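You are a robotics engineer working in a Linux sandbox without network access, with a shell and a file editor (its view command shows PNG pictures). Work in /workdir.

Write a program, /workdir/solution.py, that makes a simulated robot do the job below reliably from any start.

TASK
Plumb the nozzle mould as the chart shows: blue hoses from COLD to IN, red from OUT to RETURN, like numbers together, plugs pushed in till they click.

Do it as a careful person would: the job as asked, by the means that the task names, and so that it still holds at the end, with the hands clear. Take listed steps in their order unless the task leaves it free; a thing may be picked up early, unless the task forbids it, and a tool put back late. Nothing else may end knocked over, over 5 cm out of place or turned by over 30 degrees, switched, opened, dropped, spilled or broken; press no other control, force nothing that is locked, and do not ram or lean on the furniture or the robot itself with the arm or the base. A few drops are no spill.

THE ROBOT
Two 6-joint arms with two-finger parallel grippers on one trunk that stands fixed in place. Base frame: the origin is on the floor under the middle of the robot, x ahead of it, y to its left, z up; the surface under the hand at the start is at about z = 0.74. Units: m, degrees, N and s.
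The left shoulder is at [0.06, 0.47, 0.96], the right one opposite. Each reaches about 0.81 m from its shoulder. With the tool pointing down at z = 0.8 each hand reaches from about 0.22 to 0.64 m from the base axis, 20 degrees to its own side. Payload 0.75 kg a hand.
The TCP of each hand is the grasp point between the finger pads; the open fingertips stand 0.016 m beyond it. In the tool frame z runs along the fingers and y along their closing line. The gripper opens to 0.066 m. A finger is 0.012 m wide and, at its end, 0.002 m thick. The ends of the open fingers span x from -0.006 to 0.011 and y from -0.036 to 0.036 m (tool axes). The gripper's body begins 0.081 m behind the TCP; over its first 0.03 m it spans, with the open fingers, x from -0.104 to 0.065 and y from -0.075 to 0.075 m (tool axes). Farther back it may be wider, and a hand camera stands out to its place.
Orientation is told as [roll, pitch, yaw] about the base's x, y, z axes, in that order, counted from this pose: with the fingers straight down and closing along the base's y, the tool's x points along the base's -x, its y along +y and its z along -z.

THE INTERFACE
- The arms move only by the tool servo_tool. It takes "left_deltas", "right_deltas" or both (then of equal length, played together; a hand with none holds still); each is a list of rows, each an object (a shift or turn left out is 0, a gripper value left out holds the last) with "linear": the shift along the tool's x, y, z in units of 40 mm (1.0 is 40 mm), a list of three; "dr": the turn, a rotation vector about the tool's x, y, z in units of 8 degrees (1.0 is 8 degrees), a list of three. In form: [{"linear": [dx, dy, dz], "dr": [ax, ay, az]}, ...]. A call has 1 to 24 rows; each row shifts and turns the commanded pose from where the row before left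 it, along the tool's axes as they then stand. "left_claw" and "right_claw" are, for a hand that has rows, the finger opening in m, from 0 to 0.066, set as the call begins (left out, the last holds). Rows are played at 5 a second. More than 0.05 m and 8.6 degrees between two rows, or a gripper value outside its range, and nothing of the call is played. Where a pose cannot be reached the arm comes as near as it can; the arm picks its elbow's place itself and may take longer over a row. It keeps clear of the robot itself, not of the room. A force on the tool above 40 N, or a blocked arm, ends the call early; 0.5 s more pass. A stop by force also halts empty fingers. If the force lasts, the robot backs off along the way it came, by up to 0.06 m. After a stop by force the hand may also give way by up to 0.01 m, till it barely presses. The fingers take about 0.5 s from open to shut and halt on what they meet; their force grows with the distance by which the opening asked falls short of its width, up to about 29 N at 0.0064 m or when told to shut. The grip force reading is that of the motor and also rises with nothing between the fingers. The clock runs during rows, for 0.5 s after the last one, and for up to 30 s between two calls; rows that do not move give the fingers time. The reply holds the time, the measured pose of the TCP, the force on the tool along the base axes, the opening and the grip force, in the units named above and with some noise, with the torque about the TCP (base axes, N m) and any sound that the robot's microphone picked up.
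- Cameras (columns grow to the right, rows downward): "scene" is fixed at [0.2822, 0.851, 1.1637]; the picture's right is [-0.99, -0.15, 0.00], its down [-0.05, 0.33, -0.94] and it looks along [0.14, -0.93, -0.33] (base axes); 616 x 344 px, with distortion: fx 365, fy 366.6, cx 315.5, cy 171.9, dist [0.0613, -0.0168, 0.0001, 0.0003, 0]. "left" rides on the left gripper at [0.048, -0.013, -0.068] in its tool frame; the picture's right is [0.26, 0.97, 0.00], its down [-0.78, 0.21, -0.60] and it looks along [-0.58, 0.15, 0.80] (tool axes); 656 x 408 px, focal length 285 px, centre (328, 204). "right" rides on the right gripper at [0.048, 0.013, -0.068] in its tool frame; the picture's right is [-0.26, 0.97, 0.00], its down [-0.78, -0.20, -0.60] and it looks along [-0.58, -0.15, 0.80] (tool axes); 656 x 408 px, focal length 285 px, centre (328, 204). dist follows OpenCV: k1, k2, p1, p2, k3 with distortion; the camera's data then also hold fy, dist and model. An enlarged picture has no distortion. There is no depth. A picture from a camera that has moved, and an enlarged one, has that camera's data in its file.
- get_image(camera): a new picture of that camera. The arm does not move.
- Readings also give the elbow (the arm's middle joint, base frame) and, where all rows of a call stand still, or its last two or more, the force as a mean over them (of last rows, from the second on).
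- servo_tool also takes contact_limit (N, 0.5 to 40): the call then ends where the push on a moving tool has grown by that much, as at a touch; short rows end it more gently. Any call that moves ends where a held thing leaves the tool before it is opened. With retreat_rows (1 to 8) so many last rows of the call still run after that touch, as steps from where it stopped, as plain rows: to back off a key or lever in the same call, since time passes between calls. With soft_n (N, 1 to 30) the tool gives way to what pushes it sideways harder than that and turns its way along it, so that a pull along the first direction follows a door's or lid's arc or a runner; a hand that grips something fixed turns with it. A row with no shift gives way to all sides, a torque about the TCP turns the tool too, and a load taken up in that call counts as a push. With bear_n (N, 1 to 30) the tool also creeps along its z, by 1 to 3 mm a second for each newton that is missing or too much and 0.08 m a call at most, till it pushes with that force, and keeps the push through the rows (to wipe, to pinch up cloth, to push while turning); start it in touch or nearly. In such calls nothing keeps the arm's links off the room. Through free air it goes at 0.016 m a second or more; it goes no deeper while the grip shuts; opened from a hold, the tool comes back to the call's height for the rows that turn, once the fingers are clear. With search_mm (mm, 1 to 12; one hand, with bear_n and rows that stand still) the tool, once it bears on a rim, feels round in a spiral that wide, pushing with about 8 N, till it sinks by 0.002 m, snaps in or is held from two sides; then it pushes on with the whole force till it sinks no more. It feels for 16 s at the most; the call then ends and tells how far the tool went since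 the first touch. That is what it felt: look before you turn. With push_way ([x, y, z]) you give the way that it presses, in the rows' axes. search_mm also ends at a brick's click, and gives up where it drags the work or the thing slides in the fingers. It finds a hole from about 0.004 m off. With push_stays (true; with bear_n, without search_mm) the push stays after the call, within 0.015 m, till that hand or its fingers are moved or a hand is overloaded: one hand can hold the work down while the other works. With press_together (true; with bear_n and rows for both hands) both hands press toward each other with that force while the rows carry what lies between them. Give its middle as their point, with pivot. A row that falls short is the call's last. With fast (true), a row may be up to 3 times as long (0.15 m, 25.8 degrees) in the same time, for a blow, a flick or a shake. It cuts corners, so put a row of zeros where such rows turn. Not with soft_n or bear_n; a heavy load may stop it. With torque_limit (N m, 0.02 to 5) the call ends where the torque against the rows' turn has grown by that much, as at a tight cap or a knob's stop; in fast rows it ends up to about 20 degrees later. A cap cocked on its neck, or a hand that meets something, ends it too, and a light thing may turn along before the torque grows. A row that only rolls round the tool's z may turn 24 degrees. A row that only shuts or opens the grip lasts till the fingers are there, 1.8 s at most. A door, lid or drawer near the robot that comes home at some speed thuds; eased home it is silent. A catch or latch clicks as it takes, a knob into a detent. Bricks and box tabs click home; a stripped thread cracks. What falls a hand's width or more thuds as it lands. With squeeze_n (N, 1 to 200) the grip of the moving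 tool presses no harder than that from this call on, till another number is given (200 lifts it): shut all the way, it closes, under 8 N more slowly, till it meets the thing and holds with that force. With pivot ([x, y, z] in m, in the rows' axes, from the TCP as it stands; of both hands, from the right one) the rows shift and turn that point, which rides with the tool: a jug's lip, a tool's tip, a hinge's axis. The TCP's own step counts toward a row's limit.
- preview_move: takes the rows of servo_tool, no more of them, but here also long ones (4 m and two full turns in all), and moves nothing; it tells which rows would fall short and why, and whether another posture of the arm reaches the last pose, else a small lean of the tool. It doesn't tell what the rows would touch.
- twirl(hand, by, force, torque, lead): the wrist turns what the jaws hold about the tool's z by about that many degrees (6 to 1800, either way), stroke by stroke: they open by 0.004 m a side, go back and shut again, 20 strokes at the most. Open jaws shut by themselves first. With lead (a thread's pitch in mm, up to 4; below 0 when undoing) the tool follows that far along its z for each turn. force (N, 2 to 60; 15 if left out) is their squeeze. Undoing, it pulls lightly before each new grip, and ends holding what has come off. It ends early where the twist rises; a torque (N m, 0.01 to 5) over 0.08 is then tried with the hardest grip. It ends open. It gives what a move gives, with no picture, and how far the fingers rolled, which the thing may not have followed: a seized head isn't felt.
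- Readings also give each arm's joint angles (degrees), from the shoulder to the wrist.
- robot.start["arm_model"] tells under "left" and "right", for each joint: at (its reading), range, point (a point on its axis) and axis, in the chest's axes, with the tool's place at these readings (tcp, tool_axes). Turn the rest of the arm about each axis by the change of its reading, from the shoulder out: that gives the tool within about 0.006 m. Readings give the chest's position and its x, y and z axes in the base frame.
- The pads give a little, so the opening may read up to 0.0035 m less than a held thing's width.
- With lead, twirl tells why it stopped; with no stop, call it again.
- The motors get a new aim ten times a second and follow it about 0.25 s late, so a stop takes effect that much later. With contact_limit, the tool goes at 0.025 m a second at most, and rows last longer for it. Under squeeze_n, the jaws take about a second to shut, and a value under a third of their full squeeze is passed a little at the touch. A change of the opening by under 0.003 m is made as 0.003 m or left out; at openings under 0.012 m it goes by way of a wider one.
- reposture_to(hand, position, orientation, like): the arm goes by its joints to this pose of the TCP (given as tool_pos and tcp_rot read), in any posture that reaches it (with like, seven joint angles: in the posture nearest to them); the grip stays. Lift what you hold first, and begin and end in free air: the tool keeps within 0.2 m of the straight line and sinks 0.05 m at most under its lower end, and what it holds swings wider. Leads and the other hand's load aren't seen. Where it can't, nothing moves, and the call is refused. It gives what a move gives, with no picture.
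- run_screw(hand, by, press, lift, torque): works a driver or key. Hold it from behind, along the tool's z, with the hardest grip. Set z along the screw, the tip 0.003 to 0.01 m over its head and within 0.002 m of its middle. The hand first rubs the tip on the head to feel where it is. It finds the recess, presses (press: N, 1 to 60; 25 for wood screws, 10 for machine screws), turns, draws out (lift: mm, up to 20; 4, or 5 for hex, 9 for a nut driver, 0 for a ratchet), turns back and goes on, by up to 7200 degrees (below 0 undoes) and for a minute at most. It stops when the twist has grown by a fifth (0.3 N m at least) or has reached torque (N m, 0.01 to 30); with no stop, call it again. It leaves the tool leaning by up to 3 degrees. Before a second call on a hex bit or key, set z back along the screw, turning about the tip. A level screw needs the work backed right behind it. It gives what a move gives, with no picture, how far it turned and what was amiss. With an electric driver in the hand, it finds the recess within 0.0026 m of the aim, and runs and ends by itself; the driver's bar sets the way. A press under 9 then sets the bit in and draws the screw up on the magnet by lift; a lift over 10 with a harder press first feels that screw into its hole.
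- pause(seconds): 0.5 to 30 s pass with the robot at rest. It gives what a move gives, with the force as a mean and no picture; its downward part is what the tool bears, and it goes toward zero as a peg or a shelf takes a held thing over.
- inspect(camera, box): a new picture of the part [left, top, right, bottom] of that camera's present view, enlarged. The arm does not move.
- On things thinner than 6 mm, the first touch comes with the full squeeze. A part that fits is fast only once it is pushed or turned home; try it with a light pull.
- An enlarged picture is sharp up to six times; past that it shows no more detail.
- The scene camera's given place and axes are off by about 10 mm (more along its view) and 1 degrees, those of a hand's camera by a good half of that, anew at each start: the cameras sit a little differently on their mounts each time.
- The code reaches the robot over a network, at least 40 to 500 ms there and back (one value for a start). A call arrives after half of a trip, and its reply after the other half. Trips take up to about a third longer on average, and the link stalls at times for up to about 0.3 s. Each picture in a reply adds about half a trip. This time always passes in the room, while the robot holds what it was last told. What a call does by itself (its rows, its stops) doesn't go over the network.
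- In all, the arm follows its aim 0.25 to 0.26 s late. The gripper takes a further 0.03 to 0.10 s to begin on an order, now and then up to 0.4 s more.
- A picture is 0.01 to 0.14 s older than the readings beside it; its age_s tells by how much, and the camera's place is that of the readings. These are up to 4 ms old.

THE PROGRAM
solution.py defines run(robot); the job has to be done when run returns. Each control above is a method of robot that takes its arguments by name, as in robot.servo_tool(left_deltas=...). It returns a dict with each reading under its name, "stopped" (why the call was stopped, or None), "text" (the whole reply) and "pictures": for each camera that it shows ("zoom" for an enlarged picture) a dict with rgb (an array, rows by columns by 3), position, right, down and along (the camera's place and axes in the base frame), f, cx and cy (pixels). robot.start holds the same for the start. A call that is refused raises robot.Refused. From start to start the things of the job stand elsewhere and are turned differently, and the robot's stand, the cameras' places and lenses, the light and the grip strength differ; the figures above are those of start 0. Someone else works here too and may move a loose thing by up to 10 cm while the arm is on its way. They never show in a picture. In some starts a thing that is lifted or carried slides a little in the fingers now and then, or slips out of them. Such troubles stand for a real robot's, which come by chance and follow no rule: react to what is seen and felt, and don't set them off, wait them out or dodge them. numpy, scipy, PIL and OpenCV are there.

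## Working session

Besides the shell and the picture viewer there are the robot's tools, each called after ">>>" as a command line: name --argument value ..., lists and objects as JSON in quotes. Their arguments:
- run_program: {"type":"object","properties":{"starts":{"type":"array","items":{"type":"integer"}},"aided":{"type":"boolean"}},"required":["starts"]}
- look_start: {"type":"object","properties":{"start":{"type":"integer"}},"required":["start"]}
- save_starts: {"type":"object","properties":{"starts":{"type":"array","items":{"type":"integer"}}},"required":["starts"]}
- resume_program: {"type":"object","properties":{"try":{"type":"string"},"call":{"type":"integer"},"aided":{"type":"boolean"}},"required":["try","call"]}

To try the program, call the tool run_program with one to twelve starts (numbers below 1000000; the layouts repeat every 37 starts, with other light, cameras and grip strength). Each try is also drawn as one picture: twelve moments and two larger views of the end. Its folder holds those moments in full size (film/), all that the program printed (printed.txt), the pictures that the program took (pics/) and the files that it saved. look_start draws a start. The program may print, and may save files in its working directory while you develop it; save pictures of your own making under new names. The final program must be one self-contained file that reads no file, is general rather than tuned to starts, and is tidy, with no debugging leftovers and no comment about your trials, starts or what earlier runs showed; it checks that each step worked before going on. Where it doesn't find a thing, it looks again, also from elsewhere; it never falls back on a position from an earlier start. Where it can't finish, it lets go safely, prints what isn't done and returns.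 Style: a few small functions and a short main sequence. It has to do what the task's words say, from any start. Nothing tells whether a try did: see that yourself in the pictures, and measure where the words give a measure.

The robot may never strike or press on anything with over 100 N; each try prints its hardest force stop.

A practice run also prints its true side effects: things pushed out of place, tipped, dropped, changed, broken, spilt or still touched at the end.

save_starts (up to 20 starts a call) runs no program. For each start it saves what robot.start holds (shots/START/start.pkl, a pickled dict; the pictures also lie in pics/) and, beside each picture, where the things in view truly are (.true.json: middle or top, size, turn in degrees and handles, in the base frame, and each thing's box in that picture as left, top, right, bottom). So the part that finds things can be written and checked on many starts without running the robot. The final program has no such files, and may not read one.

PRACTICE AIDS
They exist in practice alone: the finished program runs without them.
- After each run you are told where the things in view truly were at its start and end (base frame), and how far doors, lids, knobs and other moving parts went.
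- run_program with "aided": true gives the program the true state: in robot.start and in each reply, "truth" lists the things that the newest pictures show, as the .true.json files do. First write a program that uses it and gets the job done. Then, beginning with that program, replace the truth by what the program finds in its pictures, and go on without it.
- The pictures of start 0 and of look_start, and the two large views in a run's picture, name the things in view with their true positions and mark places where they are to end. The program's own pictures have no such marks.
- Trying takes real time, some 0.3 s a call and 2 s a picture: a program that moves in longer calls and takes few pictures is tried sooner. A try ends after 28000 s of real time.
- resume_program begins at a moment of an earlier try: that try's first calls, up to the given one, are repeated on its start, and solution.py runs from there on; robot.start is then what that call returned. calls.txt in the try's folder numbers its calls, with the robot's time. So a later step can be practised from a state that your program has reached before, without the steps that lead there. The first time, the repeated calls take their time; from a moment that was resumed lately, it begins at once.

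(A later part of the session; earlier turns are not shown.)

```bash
            self.drag, lag, trust = np.sign(rates) * SLACK, SAG, 0.0
        back = 0.012 * rates + 2.2 * self.drag
        self.play(self.line(self.command, goal + lag - back, 0.02)
                  + [goal + lag - share ** 2 * back for share in np.linspace(1, 0, 11)])
        return trust * lag + (1 - trust) * (self.command - self.joints())

    def slide(self, p, R, lag, step=0.004):
        """Goes on from a glide, along the same way."""
        return self.play(self.line(self.command, self.aim(p, R) + lag, step))

    def grip(self, opening):
        return self.play([self.command] * 3, claw=opening)

    def park(self):
        """Moves up and aside, clear of the work and of the other arm."""
        rest = np.array([0.34, 0.48 * self.side, 1.06])
        if np.linalg.norm(self.pose()[0] - rest) > 0.03:
            self.go((rest, attitude(heading(0), 5)))
E
cat > src/b_view.py <<'E'


# ---------------------------------------------------------------- The hands' cameras

LENS, SIGHT = np.array([0.048, 0.0, -0.068]), np.array([-0.58, 0.0, 0.815])     # in the tool's axes


class View:
    """A hand camera's picture, as maps of how blue, red and brassy each pixel is."""

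    def __init__(self, arm, box=None):
        robot = arm.robot
        reply = robot.get_image(camera=arm.hand) if box is None else robot.inspect(camera=arm.hand, box=box)
        picture = next(iter(reply["pictures"].values()))
        self.arm, self.q = arm, arm.joints()
        p, R = arm.chain(self.q)[:2]
        axes = Rotation.from_matrix(np.column_stack([picture[k] for k in ("right", "down", "along")]))
        self.mount = R.T @ (picture["position"] - p), R.T @ axes.as_matrix()
        self.f, self.centre = picture["f"], np.array([picture["cx"], picture["cy"]]) - 0.5
        self.size = np.array(picture["rgb"].shape[1::-1])
        rgb = cv2.GaussianBlur(picture["rgb"] / arm.white, (0, 0), 0.7)
        (r, g, b), light = cv2.split(rgb), rgb.max(2)
        colours = {"blue": np.minimum(b - r, 2 * (b - g)), "red": np.minimum(r - g, r - 2 * g + b),
                   "brass": np.minimum(r, g) - b}
        self.maps = {name: colour.clip(0) / (light + 25) for name, colour in colours.items()}
        self.maps.update(rgb=rgb, light=light, tone=np.log(rgb + 15))
        self.place(arm.errors)

    def place(self, errors):
        """Works out where the camera truly was."""
        p, R = self.arm.chain(self.q + errors[:6])[:2]
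        self.origin, self.axes = p + R @ (self.mount[0] + errors[6:9]), R @ turn(errors[9:]) @ self.mount[1]

    def pixel(self, points):
        local = (points - self.origin) @ self.axes
        return local[..., :2] / np.maximum(local[..., 2:], 1e-3) * self.f + self.centre

    def point(self, pixel, height):
        """Where the line of sight through a pixel comes down to a height."""
        ray = self.axes @ np.r_[(pixel - self.centre) / self.f, 1.0]
        return self.origin + ray * (height - self.origin[2]) / min(ray[2], -1e-3)

    def sample(self, name, pixels):
        """A map's values at pixels; nan outside the picture."""
        image, count = self.maps[name], pixels.size // 2
        places = np.resize(np.float32(pixels), (count // 256 + 1, 256, 2))
        values = cv2.remap(np.float32(image), places, None, cv2.INTER_LINEAR, borderValue=[np.nan] * 4)
        return values.reshape(-1, *image.shape[2:])[:count].reshape(pixels.shape[:-1] + image.shape[2:])

    def across(self, outline):
        """The pixels of an outline's points, and the way out across it at each."""
        _, points, outward, tangents = outline
        pixels = self.pixel(points)
        ways = unit(self.pixel(points + 1e-4 * tangents) - pixels)[:, ::-1] * [1, -1]
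        return pixels, ways * np.sign(((self.pixel(points + 1e-4 * outward) - pixels) * ways).sum(1, keepdims=True))

    def contrast(self, names, pixels, steps):
        """How clear an edge, of any kind or of the named colour, lies between a step before each pixel and beyond."""
        inner, outer = pixels - steps, pixels + steps
        contrast = np.tanh(np.linalg.norm(self.sample("tone", inner) - self.sample("tone", outer), axis=-1) / 0.5)
        for name in set(names) - {"any"}:
            own = names == name
            drop = self.sample(name, inner[..., own, :]) - self.sample(name, outer[..., own, :])
            contrast[..., own] += np.tanh(drop.clip(0) / 0.25)
        return np.nan_to_num(contrast)

    def edges(self, outline, reach):
        """For each point of an outline: the nearest edge of its kind, the way across it, and whether there is one."""
        pixels, ways = self.across(outline)
        reach, blur = reach * self.f / np.linalg.norm(outline[1][0] - self.origin) + 1, 1.5 + self.f / 1200
        steps = np.arange(-2 * int(reach), 2 * int(reach) + 1)[:, None] / 2
        contrast = self.contrast(outline[0], pixels + steps[..., None] * ways, blur * ways)
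        best = np.argmax(contrast * (1 - 0.3 * np.abs(steps) / reach), axis=0)
        pixels = pixels + steps[best] * ways
        lines = pixels + np.linspace(-1.4, 1.4, 11)[:, None, None] * blur * ways
        colours = np.nan_to_num(self.sample("rgb", lines))
        colours -= colours[-1]
        inside = ((colours * colours[0]).sum(2) / ((colours[0] ** 2).sum(1) + 1)).clip(0, 1).mean(0)
        return pixels + 3 * blur * (inside[:, None] - 0.5) * ways, ways, contrast[best, np.arange(len(best))] > 0.3

    def rings(self):
        """The middles of the whole brass rings."""
        outlines, tree = cv2.findContours(np.uint8(self.maps["brass"] > 0.2), cv2.RETR_CCOMP, cv2.CHAIN_APPROX_NONE)
        for i, outline in enumerate(outlines):
            inner, parent = cv2.moments(outline), tree[0, i, 3]
            if parent >= 0 and inner["m00"] > 4:
                outer = cv2.moments(outlines[parent])
                a, b = (np.array([m["m10"], m["m01"]]) / m["m00"] for m in (outer, inner))
                if inner["m00"] > 0.08 * outer["m00"] and np.linalg.norm(a - b) < 0.06 * outer["m00"] ** 0.5:
                    yield a


def fit_outline(views, outline, guess, spread, reaches, start=None):
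    """Moves outline(x, view) onto the edges in the views; gives x and the share of it that the best view confirms.

    An outline is a list of colours, points, outward ways and tangents."""
    def misses(x):
        return [((view.pixel(outline(x, view)[1]) - edge) * across).sum(1)[ok] / (0.6 + view.f / 1000)
                for view, (edge, across, ok) in zip(views, found)]

    x = np.array(guess if start is None else start, float)
    for reach in reaches:
        found = [view.edges(outline(x, view), reach) for view in views]
        if not any(ok.any() for _, _, ok in found):
            return x, 0.0
        x = fit(lambda x: np.concatenate(misses(x)), guess, spread, x, 2)
    return x, max(np.sum(np.abs(miss) < 1.5) for miss in misses(x)) / len(found[0][2])


def look_at(arm, target, distance, yaw, pitch, roll=0):
    """Aims the hand's camera at target through the open fingers, leaning as the arm's reach requires."""
    leans = sorted(itertools.product(range(-20, 41, 10), range(-40, 41, 10)), key=lambda lean: np.hypot(*lean))
    for back, aside in leans:
        R = attitude(heading(yaw), pitch + back, roll + aside)
        p = target - R @ (LENS + distance * SIGHT)
        if p[2] > TABLE + 0.09 and arm.ease(p, R) > 8:
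            return arm.go((p, R))
    return False


def zoom(arm, target, width):
    """An enlarged view, so many pixels wide, round the place where the hand's camera should see target."""
    arm.whole_view = arm.whole_view or View(arm)
    whole = copy.copy(arm.whole_view)
    whole.q = arm.joints()
    whole.place(arm.errors)
    half = whole.size * width / whole.size[0] / 2
    middle = np.clip(whole.pixel(target), half, whole.size - half)
    return View(arm, np.r_[middle - half, middle + half].round().astype(int).tolist())
E
cat > src/c_station.py <<'E'


# ---------------------------------------------------------------- The mould and the two blocks

ROWS = ["COLD", "IN", "OUT", "RETURN"]                      # three sockets each, numbered from left to right
COLD, IN, OUT, RETURN = range(4)
COLOURS = ["blue", "blue", "red", "red"]                    # of each row's labels and hoses
ROW_PLACES = np.array([0.315, 0.0675, -0.0675, -0.315])     # to the left of the mould's middle
SPACING, SOCKET_Z, HEXAGON = 0.045, TABLE + 0.05, 0.0115
# Boxes round a row's middle: inwards, to the left and upwards.
BLOCK = [(0, 0.045), (-0.073, 0.073), (-0.05, 0.06)]
FLANGE = [(-0.004, 0.05), (-0.093, 0.093), (-0.05, -0.034)]
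MOULD = [(0, 0.13), (-0.087, 0.087), (-0.05, 0.085)]
LABELS = [(0, 0.001), (-0.07, 0.07), (-0.015, 0.035)]
# Views of a row: distance, yaw, pitch and roll.
TOUR = [(0.3, 0, 0, 0), (0.26, 35, 10, 25), (0.25, 0, 25, 0), (0.26, -35, 10, -25), (0.3, 0, 30, 30), (0.3, 0, 30, -30)]


def partner(socket):
    """The socket that the chart joins to this one; a socket is a row and a place in it."""
    return [IN, COLD, RETURN, OUT][socket[0]], socket[1]


class Station:
    """The rows of sockets, each with a middle and a heading, fitted together with the arms' errors."""

    def __init__(self, arms):
        self.arms, self.sightings, self.rows = arms, [], None
        self.filled = {}            # for each socket with a plug in it, whether that has clicked

    def middle(self):
        return self.rows[[IN, OUT], :3].mean(0)

    def frame(self, row):
        """The ways inwards, to the left and upwards."""
        yaw = self.rows[row, 3]
        return np.array([heading(yaw), heading(yaw + np.pi / 2), UP])

    def sockets(self, row):
        return self.rows[row, :3] + np.outer([1, 0, -1], SPACING * self.frame(row)[1])

    def place(self, socket):
        return self.sockets(socket[0])[socket[1]]

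    def arc(self, socket):
        """Points on the near half of a hose that hangs from this socket towards its partner."""
        t = np.linspace(0, 0.5, 50)[:, None]
        mouth, out = self.place(socket), -self.frame(socket[0])[0]
        span = self.place(partner(socket)) - mouth
        bow = 0.032 * out + t * (1 - t) * (0.45 * out - 0.12 * UP) + t * t * (3 - 2 * t) * span
        return mouth + np.vstack([np.arange(0, 0.032, 0.004)[:, None] * out, bow])

    def faces(self):
        """The corners of the coloured parts: the two blocks and the mould's labels."""
        for row, box in enumerate([BLOCK, LABELS, LABELS, BLOCK]):
            yield self.rows[row, :3] + np.array(list(itertools.product(*box))) @ self.frame(row)

    def clearance(self, points):
        """How far the nearest of some points is from the blocks and the mould."""
        gaps = []
        for row, boxes in enumerate([[BLOCK, FLANGE], [MOULD], [MOULD], [BLOCK, FLANGE]]):
            local = (points - self.rows[row, :3]) @ self.frame(row).T
            gaps += [np.maximum(box[:, 0] - local, local - box[:, 1]).max(1).min() for box in np.array(boxes)]
        return min(gaps)

    def refine(self, view, socket):
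        """Where a close view puts a socket, and the share of its hexagon's edge that was found."""
        angles = np.radians(np.arange(7) * 60)
        corners = HEXAGON * np.column_stack([0 * angles, np.sin(angles), np.cos(angles)]) @ self.frame(socket[0])
        sides = [("brass", a + share * (b - a), a + b, b - a)
                 for a, b in zip(corners, corners[1:]) for share in (0.25, 0.5, 0.75)]
        names, points, outward, tangents = map(np.array, zip(*sides))
        return fit_outline([view], lambda x, view: (names, x + points, unit(outward), unit(tangents)),
                           self.place(socket), np.array([0.0007, 0.002, 0.002]), (0.003, 0.001))

    def sight(self, view):
        """Keeps each row that the view shows whole; the colour under a socket or of its label tells the row."""
        patch = np.array([[0, y, z] for y in np.linspace(-0.012, 0.012, 9) for z in (-0.003, 0, 0.003)])
        found = [[] for _ in ROWS]
        for pixel in view.rings():
            p = view.point(pixel, SOCKET_Z)
            for row, height in (COLD, -0.02), (RETURN, -0.02), (IN, 0.023), (OUT, 0.023):
                if np.mean(view.sample(COLOURS[row], view.pixel(p + patch + height * UP)) > 0.25) > 0.3:
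                    found[row].append((p, pixel))
                    break
        for row, rings in enumerate(found):
            if len(rings) == 3:
                points, pixels = map(np.array, zip(*sorted(rings, key=lambda ring: -ring[0][1])))
                if np.allclose(np.linalg.norm(np.diff(points, axis=0), axis=1), SPACING, rtol=0.25):
                    self.sightings.append((view, row, pixels))
        view.maps.clear()

    def calibrate(self):
        """Fits rows, joint offsets and camera mounts to all sightings; gives the usual miss in radians."""
        def misses(x):
            errors, middle, yaw, shifts = x[:24].reshape(2, 12), x[24:27], x[27], x[28:].reshape(3, 4)
            self.rows = np.column_stack([middle + np.outer(ROW_PLACES, heading(yaw + np.pi / 2)), np.full(4, yaw)])
            self.rows += shifts[[0, 1, 1, 2]]
            for arm, own in zip(self.arms, errors):
                arm.errors = own.copy()
            for view in {view for view, _, _ in self.sightings}:
                view.place(view.arm.errors)
            return np.ravel([(view.pixel(self.sockets(row)) - seen) / view.f for view, row, seen in self.sightings])

        middles = [view.point(seen[1], SOCKET_Z) - [0, ROW_PLACES[row], 0] for view, row, seen in self.sightings]
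        guess = np.r_[np.zeros(24), np.median(middles, axis=0), np.zeros(13)]
        spread = np.r_[([0.015, 0.008, 0.008, 0.05, 0.03, 0.04] + [0.006] * 3 + [0.008] * 3) * 2,
                       0.1, 0.1, 0.001, 0.1, [0.001, 0.001, 0.0002, 0.004] * 3]
        x = fit(lambda x: misses(x) / 0.002, guess, spread)
        return np.median(np.abs(misses(x)))

    def survey(self, height):
        """Finds the rows from a height, then has each arm view its own two from several sides; False if in doubt."""
        self.sightings.clear()
        for y, arm in itertools.product((0.2, 0.32, 0.08, 0.44), self.arms):
            if not self.sightings:
                arm.go((np.array([0.28, y * arm.side, height]), attitude(heading(0), 10)))
                self.sight(View(arm, [128, 80, 528, 330]))
                arm.park()
        if not self.sightings:
            return False
        for arm, rows in zip(self.arms, [(COLD, IN), (RETURN, OUT)]):
            for row in rows:
                self.calibrate()
                for distance, yaw, pitch, roll in TOUR:
                    if look_at(arm, self.rows[row, :3], distance, self.rows[row, 3] + np.radians(yaw), pitch, roll):
                        self.sight(View(arm, [168, 104, 488, 303]))
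            arm.park()
        return self.calibrate() < 0.002
E
cat > src/d_hoses.py <<'E'


# ---------------------------------------------------------------- Plugs and hoses

# A plug along its axis, from its middle: brass nose, coloured body, steel ferrule, then the hose.
TIP, FRONT, REAR, NECK = 0.019, 0.005, -0.019, -0.027
NOSE_R, BODY_R, FERRULE_R, HOSE_R = 0.0039, 0.0079, 0.0056, 0.0045
HOSE_LENGTH, LINKS, STITCH = 0.356, 28, 0.004       # a hose is traced in links and kept as points a stitch apart
SLANTS = [(0.0, 0, -10), (0.04, 25, 5), (-0.08, -25, -20)]      # for views of the table: shift, yaw and pitch


def plug_outline(middle, axis, colour, view):
    """The edges of a plug as the view sees them."""
    eye = view.origin - middle
    near = unit(eye - (eye @ axis) * axis)
    side, parts = np.cross(axis, near), []
    flanks = [("brass", NOSE_R, (0.013, TIP - 0.0015)), (colour, BODY_R, (REAR + 0.002, FRONT - 0.001))]
    for (name, radius, ends), sign in itertools.product(flanks, (1, -1)):
        out = unit(sign * side + near * radius / (eye @ near))
        parts += [(name, middle + s * axis + radius * out, out, axis) for s in np.linspace(*ends, 7)]
    rims = [("brass", NOSE_R, TIP - 0.001, 1), (colour, BODY_R, FRONT - 0.0003, 1),
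            (colour, FERRULE_R, REAR, -1), ("any", FERRULE_R, NECK, 1)]
    if view.f / np.linalg.norm(eye) > 3000:
        rims += [("any", BODY_R, REAR + 0.0012, -1), ("any", BODY_R - 0.0009, REAR, -1)]
    for (name, radius, s, way), angle in itertools.product(rims, np.linspace(-1.2, 1.2, 11)):
        half = -1 if s > 0 and eye @ axis > s else 1
        out = half * np.cos(angle) * near + np.sin(angle) * side
        parts.append((name, middle + s * axis + radius * out, way * axis, np.cross(axis, out)))
    return [np.array(column) for column in zip(*parts)]


class Plug:
    """A hose's end: where its middle is, where its nose points, and the socket that it is in."""

    def __init__(self, colour, middle, axis, socket=None, hidden=False):
        self.colour, self.middle, self.axis, self.socket, self.hidden = colour, middle, axis, socket, hidden

    def explains(self, view, spot):
        """Whether a spot in a view is this plug's nose."""
        nose = self.middle + 0.012 * self.axis
        return np.linalg.norm(view.point(spot, nose[2]) - nose) < 0.008

    def refine(self, views):
        """Fits the plug to its edges in views from afar; gives the share of them that were found."""
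        guess = np.r_[self.middle, np.arctan2(self.axis[1], self.axis[0]), np.arcsin(self.axis[2])]
        x, share = fit_outline(views, lambda x, view: plug_outline(x[:3], heading(*x[3:]), self.colour, view),
                               guess, np.array([0.003, 0.003, 0.0004, 0.1, 0.04]), (0.003, 0.002, 0.001))
        self.middle, self.axis = x[:3], heading(*x[3:])
        return share

    def locate(self, view, spread, held=False):
        """Finds the plug in a close view; gives the share of its edges that were found.

        spread tells how far it may be off: along, across and up, in yaw and in pitch."""
        middle, axis, spread = self.middle, self.axis, np.array(spread)
        tool = view.arm.chain(view.q + view.arm.errors[:6])[1]
        side = unit(tool[:, 1] - (tool[:, 1] @ axis) * axis)
        frame = np.array([axis, side, np.cross(axis, side)])
        outline = plug_outline(middle, axis, self.colour, view)
        shown = (outline[1] - middle) @ side * np.sign(view.mount[0][1]) < (0.006 if held else np.inf)
        names, points = outline[0][shown], outline[1][shown] - middle
        ways = view.across(outline)[1][shown] * view.f / np.linalg.norm(view.origin - middle)

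        def moved(x):
            return middle + x[..., :3] @ frame, Rotation.from_rotvec(x[..., 3:] @ [frame[2], -side]).as_matrix()

        def shape(x, view):
            at, turned = moved(x)
            return [column[shown] for column in plug_outline(at, turned @ axis, self.colour, view)]

        random, best, stride = np.random.default_rng(0), np.zeros((1, 5)), spread
        for blur in 0.0014, 0.0008, 0.0005, 0.0003:
            x = best[random.integers(len(best), size=5000)] + random.normal(size=(5000, 5)) * stride
            middles, turns = moved(x)
            pixels = view.pixel(middles[:, None] + points @ turns.transpose(0, 2, 1))
            best = x[np.argsort(((x / spread) ** 2).sum(1) / 2 - view.contrast(names, pixels, blur * ways).sum(1))[:60]]
            stride = np.minimum(spread / 2, blur * np.array([1, 0.5, 0.7, 25, 35]))
        x, share = fit_outline([view], shape, np.zeros(5), spread, (0.0004, 0.0003), best[0])
        self.middle, self.axis = moved(x)[0], moved(x)[1] @ axis
        return share


class Hose:
    """An unfinished hose: the plug that goes in next, the other one, and the course from tip to tip.

    doubt is a cost for how unsure it is that the two belong together."""

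    def __init__(self, plug, far, course, doubt, under):
        self.plug, self.far, self.doubt, self.under = plug, far, doubt, under
        course = np.vstack([plug.middle + TIP * plug.axis, course, far.middle + TIP * far.axis])
        run = np.r_[0, np.cumsum(np.linalg.norm(np.diff(course, axis=0), axis=1))]
        self.course = np.column_stack([np.interp(np.arange(0, run[-1], STITCH), run, column) for column in course.T])


def pairings(ends, costs):
    """All ways to pair ends up, with their costs; an end that stays single is paired with itself."""
    if not ends:
        yield 0.0, []
    for other in ends:
        for cost, pairs in pairings([end for end in ends[1:] if end != other], costs):
            yield cost + costs[ends[0], other], [(ends[0], other), *pairs]


class Scan:
    """Views of the table from above, and what they show of one colour's hoses."""

    def __init__(self, views, colour, station):
        self.views, self.colour, self.other = views, colour, "red" if colour == "blue" else "blue"
        for view in views:
            coloured = view.maps[colour] > 0.25
            dark = view.maps["light"] < 0.42 * np.percentile(view.maps["light"], 85)
            hidden = np.uint8(dark & ~coloured & (view.maps["brass"] < 0.2))
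            hidden = cv2.morphologyEx(hidden, cv2.MORPH_OPEN, np.ones((11, 11)))
            hidden = cv2.dilate(hidden | (view.maps[self.other] > 0.3), np.ones((5, 5)))
            for corners in station.faces():
                cv2.fillConvexPoly(hidden, cv2.convexHull(np.int32(view.pixel(corners).clip(-2000, 2000))), 1)
            inside, outside = (cv2.distanceTransform(np.uint8(m), cv2.DIST_L2, 5) for m in (coloured, ~coloured))
            view.maps["depth"] = np.where(hidden, np.nan, cv2.GaussianBlur(inside - outside, (0, 0), 0.7))
            view.maps["seen"] = np.where(hidden, np.nan, 1.0)

    def likeness(self, middles, axes):
        """How well the views agree with a plug at each of these poses, up to 1 for one that lies flat."""
        marks = [("brass", 1, 3, [(s, 0, NOSE_R / 2) for s in (0.011, 0.014, 0.017)]),
                 (self.colour, 1, 3, [(s, t, 0.004) for s in (-0.015, -0.007, 0.002) for t in (-0.005, 0, 0.005)]),
                 (self.colour, 0, 1, [(-0.0225, 0, FERRULE_R)]),
                 (self.colour, 1, 1, [(s, 0, 0.002) for s in (-0.031, -0.037)]),
                 (self.colour, 0, 1, [(s, t, 0) for s in (-0.007, 0.014) for t in (-0.011, 0.011)])]
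        frames = np.stack([axes, unit(np.cross(UP, axes)), np.broadcast_to(UP, axes.shape)], axis=1)
        score = 0
        for name, wanted, weight, points in marks:
            pixels = [(view, view.pixel(middles[:, None] + np.array(points) @ frames)) for view in self.views]
            values = np.array([view.sample(name, at) * view.sample("seen", at) for view, at in pixels])
            agree = 1 - np.abs(np.clip((values - 0.1) / 0.2, 0, 1) - wanted)
            score += weight * ((np.nansum(agree, 0) + 0.02) / (np.isfinite(agree).sum(0) + 0.1)).mean(1)
        lift = np.abs(middles[:, 2] - TABLE - BODY_R)
        return score / 9 - 0.05 * np.tanh(lift / 0.004) - lift - 0.1 * np.abs(axes[:, 2])

    def noses(self):
        """The brassy spots that lie next to the hoses' colour, each with its view."""
        for view in self.views:
            near = cv2.dilate(np.uint8(view.maps[self.colour] > 0.25), np.ones((21, 21)))
            brassy = np.uint8(view.maps["brass"] * view.maps["seen"] > 0.2)
            _, _, stats, spots = cv2.connectedComponentsWithStats(brassy)
            for spot in spots[1:][stats[1:, cv2.CC_STAT_AREA] >= 8]:
                if near[int(spot[1]), int(spot[0])]:
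                    yield view, spot

    def guesses(self):
        """Poses that a plug may have whose nose is one of the brassy spots, the likeliest first."""
        poses = [(yaw, rise, height, back) for yaw in np.radians(np.arange(0, 360, 8)) for back in (0.011, 0.014)
                 for height in (0.008, 0.012, 0.017, 0.023, 0.03, 0.038, 0.046) for rise in (-0.25, 0, 0.25, 0.5)
                 if height > 0.007 + 0.028 * rise]
        yaws, rises, heights, backs = np.array(poses).T
        axes, found = heading(yaws, rises).T, []
        for view, spot in self.noses():
            middles = view.point(spot, TABLE + heights[:, None]) - backs[:, None] * axes
            scores = self.likeness(middles, axes)
            found += [(scores[k], middles[k], axes[k], view, spot) for k in np.argsort(-scores)[:20]]
        return [guess for score, *guess in sorted(found, key=lambda guess: -guess[0]) if score > 0.65]

    def plugs(self):
        """The loose plugs, the surest first."""
        tried, fitted, plugs = [], [], []
        for middle, axis, view, spot in self.guesses():
            if all(np.linalg.norm(np.r_[middle, axis / 60] - other) > 0.008 for other in tried):
                tried.append(np.r_[middle, axis / 60])
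                plug = Plug(self.colour, middle, axis)
                share = plug.refine(self.views)
                fitted.append((share + self.likeness(plug.middle[None], plug.axis[None])[0], plug, view, spot))
        for score, plug, view, spot in sorted(fitted, key=lambda entry: -entry[0]):
            known = (other.explains(view, spot) or np.linalg.norm(plug.middle - other.middle) < 0.013 for other in plugs)
            if score > 1.4 and not any(known):
                plugs.append(plug)
        return plugs

    def is_crossed(self, course):
        """Whether most views show a hose of the other colour on top of some point of a course."""
        values = np.array([view.sample(self.other, view.pixel(course)) for view in self.views])
        return np.any((values > 0.25).sum(0) > 0.6 * (np.isfinite(values).sum(0) + 0.1))

    def absence(self, points):
        """How far the views put each point off a hose's middle line: 0 on it, 1 at its edge."""
        off = np.array([1 - view.sample("depth", view.pixel(points)) / view.f / HOSE_R
                        * ((points - view.origin) @ view.axes[:, 2]) for view in self.views])
        off = np.clip(off, 0, 2) ** 2
        return (np.nansum(off, 0) + 0.02) / (np.isfinite(off).sum(0) + 0.1)

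    def follow(self, plug, steps):
        """The likeliest courses of a hose from a plug on: their costs, points and last directions."""
        bends, climbs = (np.radians(a.ravel()) for a in np.meshgrid(np.arange(-24, 25, 3), [-10, -4, 0, 4, 10]))
        paths = (plug.middle + NECK * plug.axis)[None, None]
        yaw, rise = np.array([np.arctan2(-plug.axis[1], -plug.axis[0])]), np.array([np.arcsin(-plug.axis[2])])
        cost, curve = np.zeros(1), np.zeros(1)
        for _ in range(steps):
            parent = np.repeat(np.arange(len(cost)), len(bends))
            bend, climb = np.tile(bends, len(cost)), np.tile(climbs, len(cost))
            yaw, rise, curve = yaw[parent] + bend, rise[parent] + climb, curve[parent]
            points = paths[parent, -1] + HOSE_LENGTH / LINKS * heading(yaw, rise).T
            lift = points[:, 2] - TABLE - HOSE_R
            cost = cost[parent] + ((bend - curve) / 0.08) ** 2 + (climb / 0.15) ** 2 + 12 * self.absence(points)
            cost += ((lift - lift.clip(0, 0.06)) / 0.003) ** 2 + 20 * lift
            cells = np.round(np.column_stack([points / [0.002, 0.002, 0.004], yaw / 0.08])) @ [1, 1e3, 1e6, 1e9]
            order = np.argsort(cost)[:6000]
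            keep = order[np.sort(np.unique(cells[order], return_index=True)[1])[:400]]
            paths = np.concatenate([paths[parent[keep]], points[keep, None]], axis=1)
            cost, yaw, rise, curve = cost[keep], yaw[keep], rise[keep], (0.7 * curve + 0.3 * bend)[keep]
        return cost, paths, heading(yaw, rise).T

    def links(self, plugs):
        """For each two plugs, the cost and the course of the likeliest hose between them."""
        halves, costs, courses = [self.follow(plug, LINKS // 2) for plug in plugs], {}, {}
        for i, j in itertools.combinations(range(len(plugs)), 2):
            (cost_i, paths_i, ways_i), (cost_j, paths_j, ways_j) = halves[i], halves[j]
            cost = (cost_i[:, None] + cost_j + cdist(paths_i[:, -1], paths_j[:, -1], "sqeuclidean") / 0.003 ** 2
                    + cdist(ways_i, -ways_j, "sqeuclidean") / 0.15 ** 2)
            a, b = np.unravel_index(cost.argmin(), cost.shape)
            costs[i, j] = np.inf if plugs[i].socket and plugs[j].socket else cost[a, b]
            courses[i, j] = np.vstack([paths_i[a], paths_j[b, -2::-1]])
        return costs, courses

    def hoses(self, plugs, count, outward):
        """Joins plugs up to hoses, of which there are count. Of a loose hose, the end that lies outward comes last."""
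        costs, courses = self.links(plugs)
        costs.update({(i, i): 45 if len(plugs) < 2 * count else 150 for i in range(len(plugs))})
        ranked = sorted(pairings(list(range(len(plugs))), costs), key=lambda way: way[0])
        note('scan', self.colour, len(plugs), [(round(cost), pairs) for cost, pairs in ranked[:2]])
        note('plugs', [(p.middle, p.axis, p.socket) for p in plugs])
        for i, j in ranked[0][1]:
            a, b, course = plugs[i], plugs[j], courses.get((i, j))
            if i == j:
                cost, course, way = (part[0] for part in self.follow(a, LINKS))
                b = Plug(self.colour, course[-1] - NECK * way, way, hidden=True)
                if cost > 200 and not a.socket:
                    continue
            if a.socket or (not b.socket and (a.middle - b.middle) @ outward > 0):
                a, b, course = b, a, course[::-1]
            margin = min([cost for cost, pairs in ranked if (i, j) not in pairs], default=np.inf) - ranked[0][0]
            yield Hose(a, b, course, 8 * max(0, 20 - margin) if b.socket else 0, self.is_crossed(course))


def find_hoses(station, row):
    """Traces the unfinished hoses of a row's colour; looks from other sides as well while a plug is missing."""
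    colour = COLOURS[row]
    (arm, other), inner, outer = (station.arms, IN, COLD) if colour == "blue" else (station.arms[::-1], OUT, RETURN)
    ahead, outward = station.frame(inner)[0], station.frame(inner)[1] * arm.side
    count = sum((outer, number) not in station.filled for number in range(3))
    seated = [Plug(colour, station.place(socket) - FRONT * ahead, ahead, socket) for socket in station.filled
              if socket[0] == inner and partner(socket) not in station.filled]
    other.park()
    arm.grip(OPEN)
    views = []
    for shift, yaw, pitch in SLANTS:
        for aside in -0.02, 0.1, 0.22, 0.34, 0.46:
            target = station.middle() - 0.13 * ahead - 0.045 * UP + (aside + shift) * outward
            if look_at(arm, target, 0.42, station.rows[inner, 3] + np.radians(yaw), pitch):
                views.append(zoom(arm, target - 0.03 * ahead, 410))
        scan = Scan(views, colour, station)
        hoses = list(scan.hoses((seated + scan.plugs())[:8], count, outward))
        if sum(not (hose.plug.hidden or hose.far.hidden) for hose in hoses) >= count:
            break
    return hoses
E
```

```text
(no output)
```

```bash
cd /workdir; ls; ls src dev; wc -l src/*.py; cat dev/build.sh; cat dev/footer.py
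```

```text
dev
pics
runs
shots
solution.py
src
start0
view
dev:
U.pkl
X.pkl
ba1.py
ba2.py
ba3.py
base.py
build.sh
cal14.pkl
col.py
exp.sh
exp1.py
exp10.py
exp2.py
exp3.py
exp4.py
exp5.py
exp6.py
exp7.py
exp8.py
exp9.py
footer.py
grid.py
kin.py
layouts.py
lib.py
light27.pkl
mont.py
resume.py
scans27.pkl
sel.pkl
showlog.py
src_ctx3
src_ctx4
src_ctx5
src_ctx6
st0.py
sumr.py
sv1.py
sv2.py
sv3.py
t10.py
t11.py
t12.py
t13.py
t14.py
t15.py
t16.py
t17.py
t18.py
t19.py
t2.py
t20.py
t21.py
t22.py
t23.py
t24.py
t3.py
t4.py
t5.py
t6.py
t7.py
t8.py
t9.py
t_arm.py
vis.py

src:
a_arm.py
b_view.py
c_station.py
d_hoses.py
e_hand.py
f_job.py
  270 src/a_arm.py
  129 src/b_view.py
  129 src/c_station.py
  261 src/d_hoses.py
  248 src/e_hand.py
  180 src/f_job.py
 1217 total
cd /workdir; cat src/[a-f]_*.py dev/footer.py > solution.py; python3 -m pyflakes solution.py 2>/dev/null; python3 -c "import ast;ast.parse(open('solution.py').read())"


# ---- development harness ----
import pickle as _pk, time as _tm, traceback as _tb
np.set_printoptions(precision=4, suppress=True, linewidth=200)
class _Rec:
    def __init__(s, robot):
        s.r, s.start, s.Refused = robot, robot.start, robot.Refused
        s.log = [('start', {}, s.pack(robot.start))]
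    def pack(s, r):
        r = {k: v for k, v in r.items() if k != 'text' or r.get('stopped') or 'short' in v or len(v) < 500}
        r['pictures'] = {k: {**p, 'rgb': cv2.imencode('.png', p['rgb'], [cv2.IMWRITE_PNG_COMPRESSION, 1])[1]} for k, p in (r.get('pictures') or {}).items()}
        return r
    def __getattr__(s, name):
        def call(**k):
            try: r = getattr(s.r, name)(**k)
            except s.Refused as e:
                s.log.append((name, k, str(e))); print('REFUSED', name, str(e)[:200]); raise
            s.log.append((name, k, s.pack(r)))
            return r
        return call
def note(tag, *values):
    REC.log.append(('note', tag, values))
    with np.printoptions(precision=3 if tag == 'MOVE' else 1): _notes.write(' '.join([str(len(REC.log) - 1), tag, *map(str, values)]) + '\n'); _notes.flush()
_run = run
def run(robot):
    global REC, _notes
    _notes = open('notes.txt', 'w')
    REC = _Rec(robot); t = _tm.time(); c = _tm.process_time()
    try: _run(REC)
    except Exception: print(_tb.format_exc()[-1500:])
    finally: _pk.dump(REC.log, open('log.pkl', 'wb'))
    print('calls', len(REC.log), 'real', round(_tm.time() - t), 'cpu', round(_tm.process_time() - c))
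```

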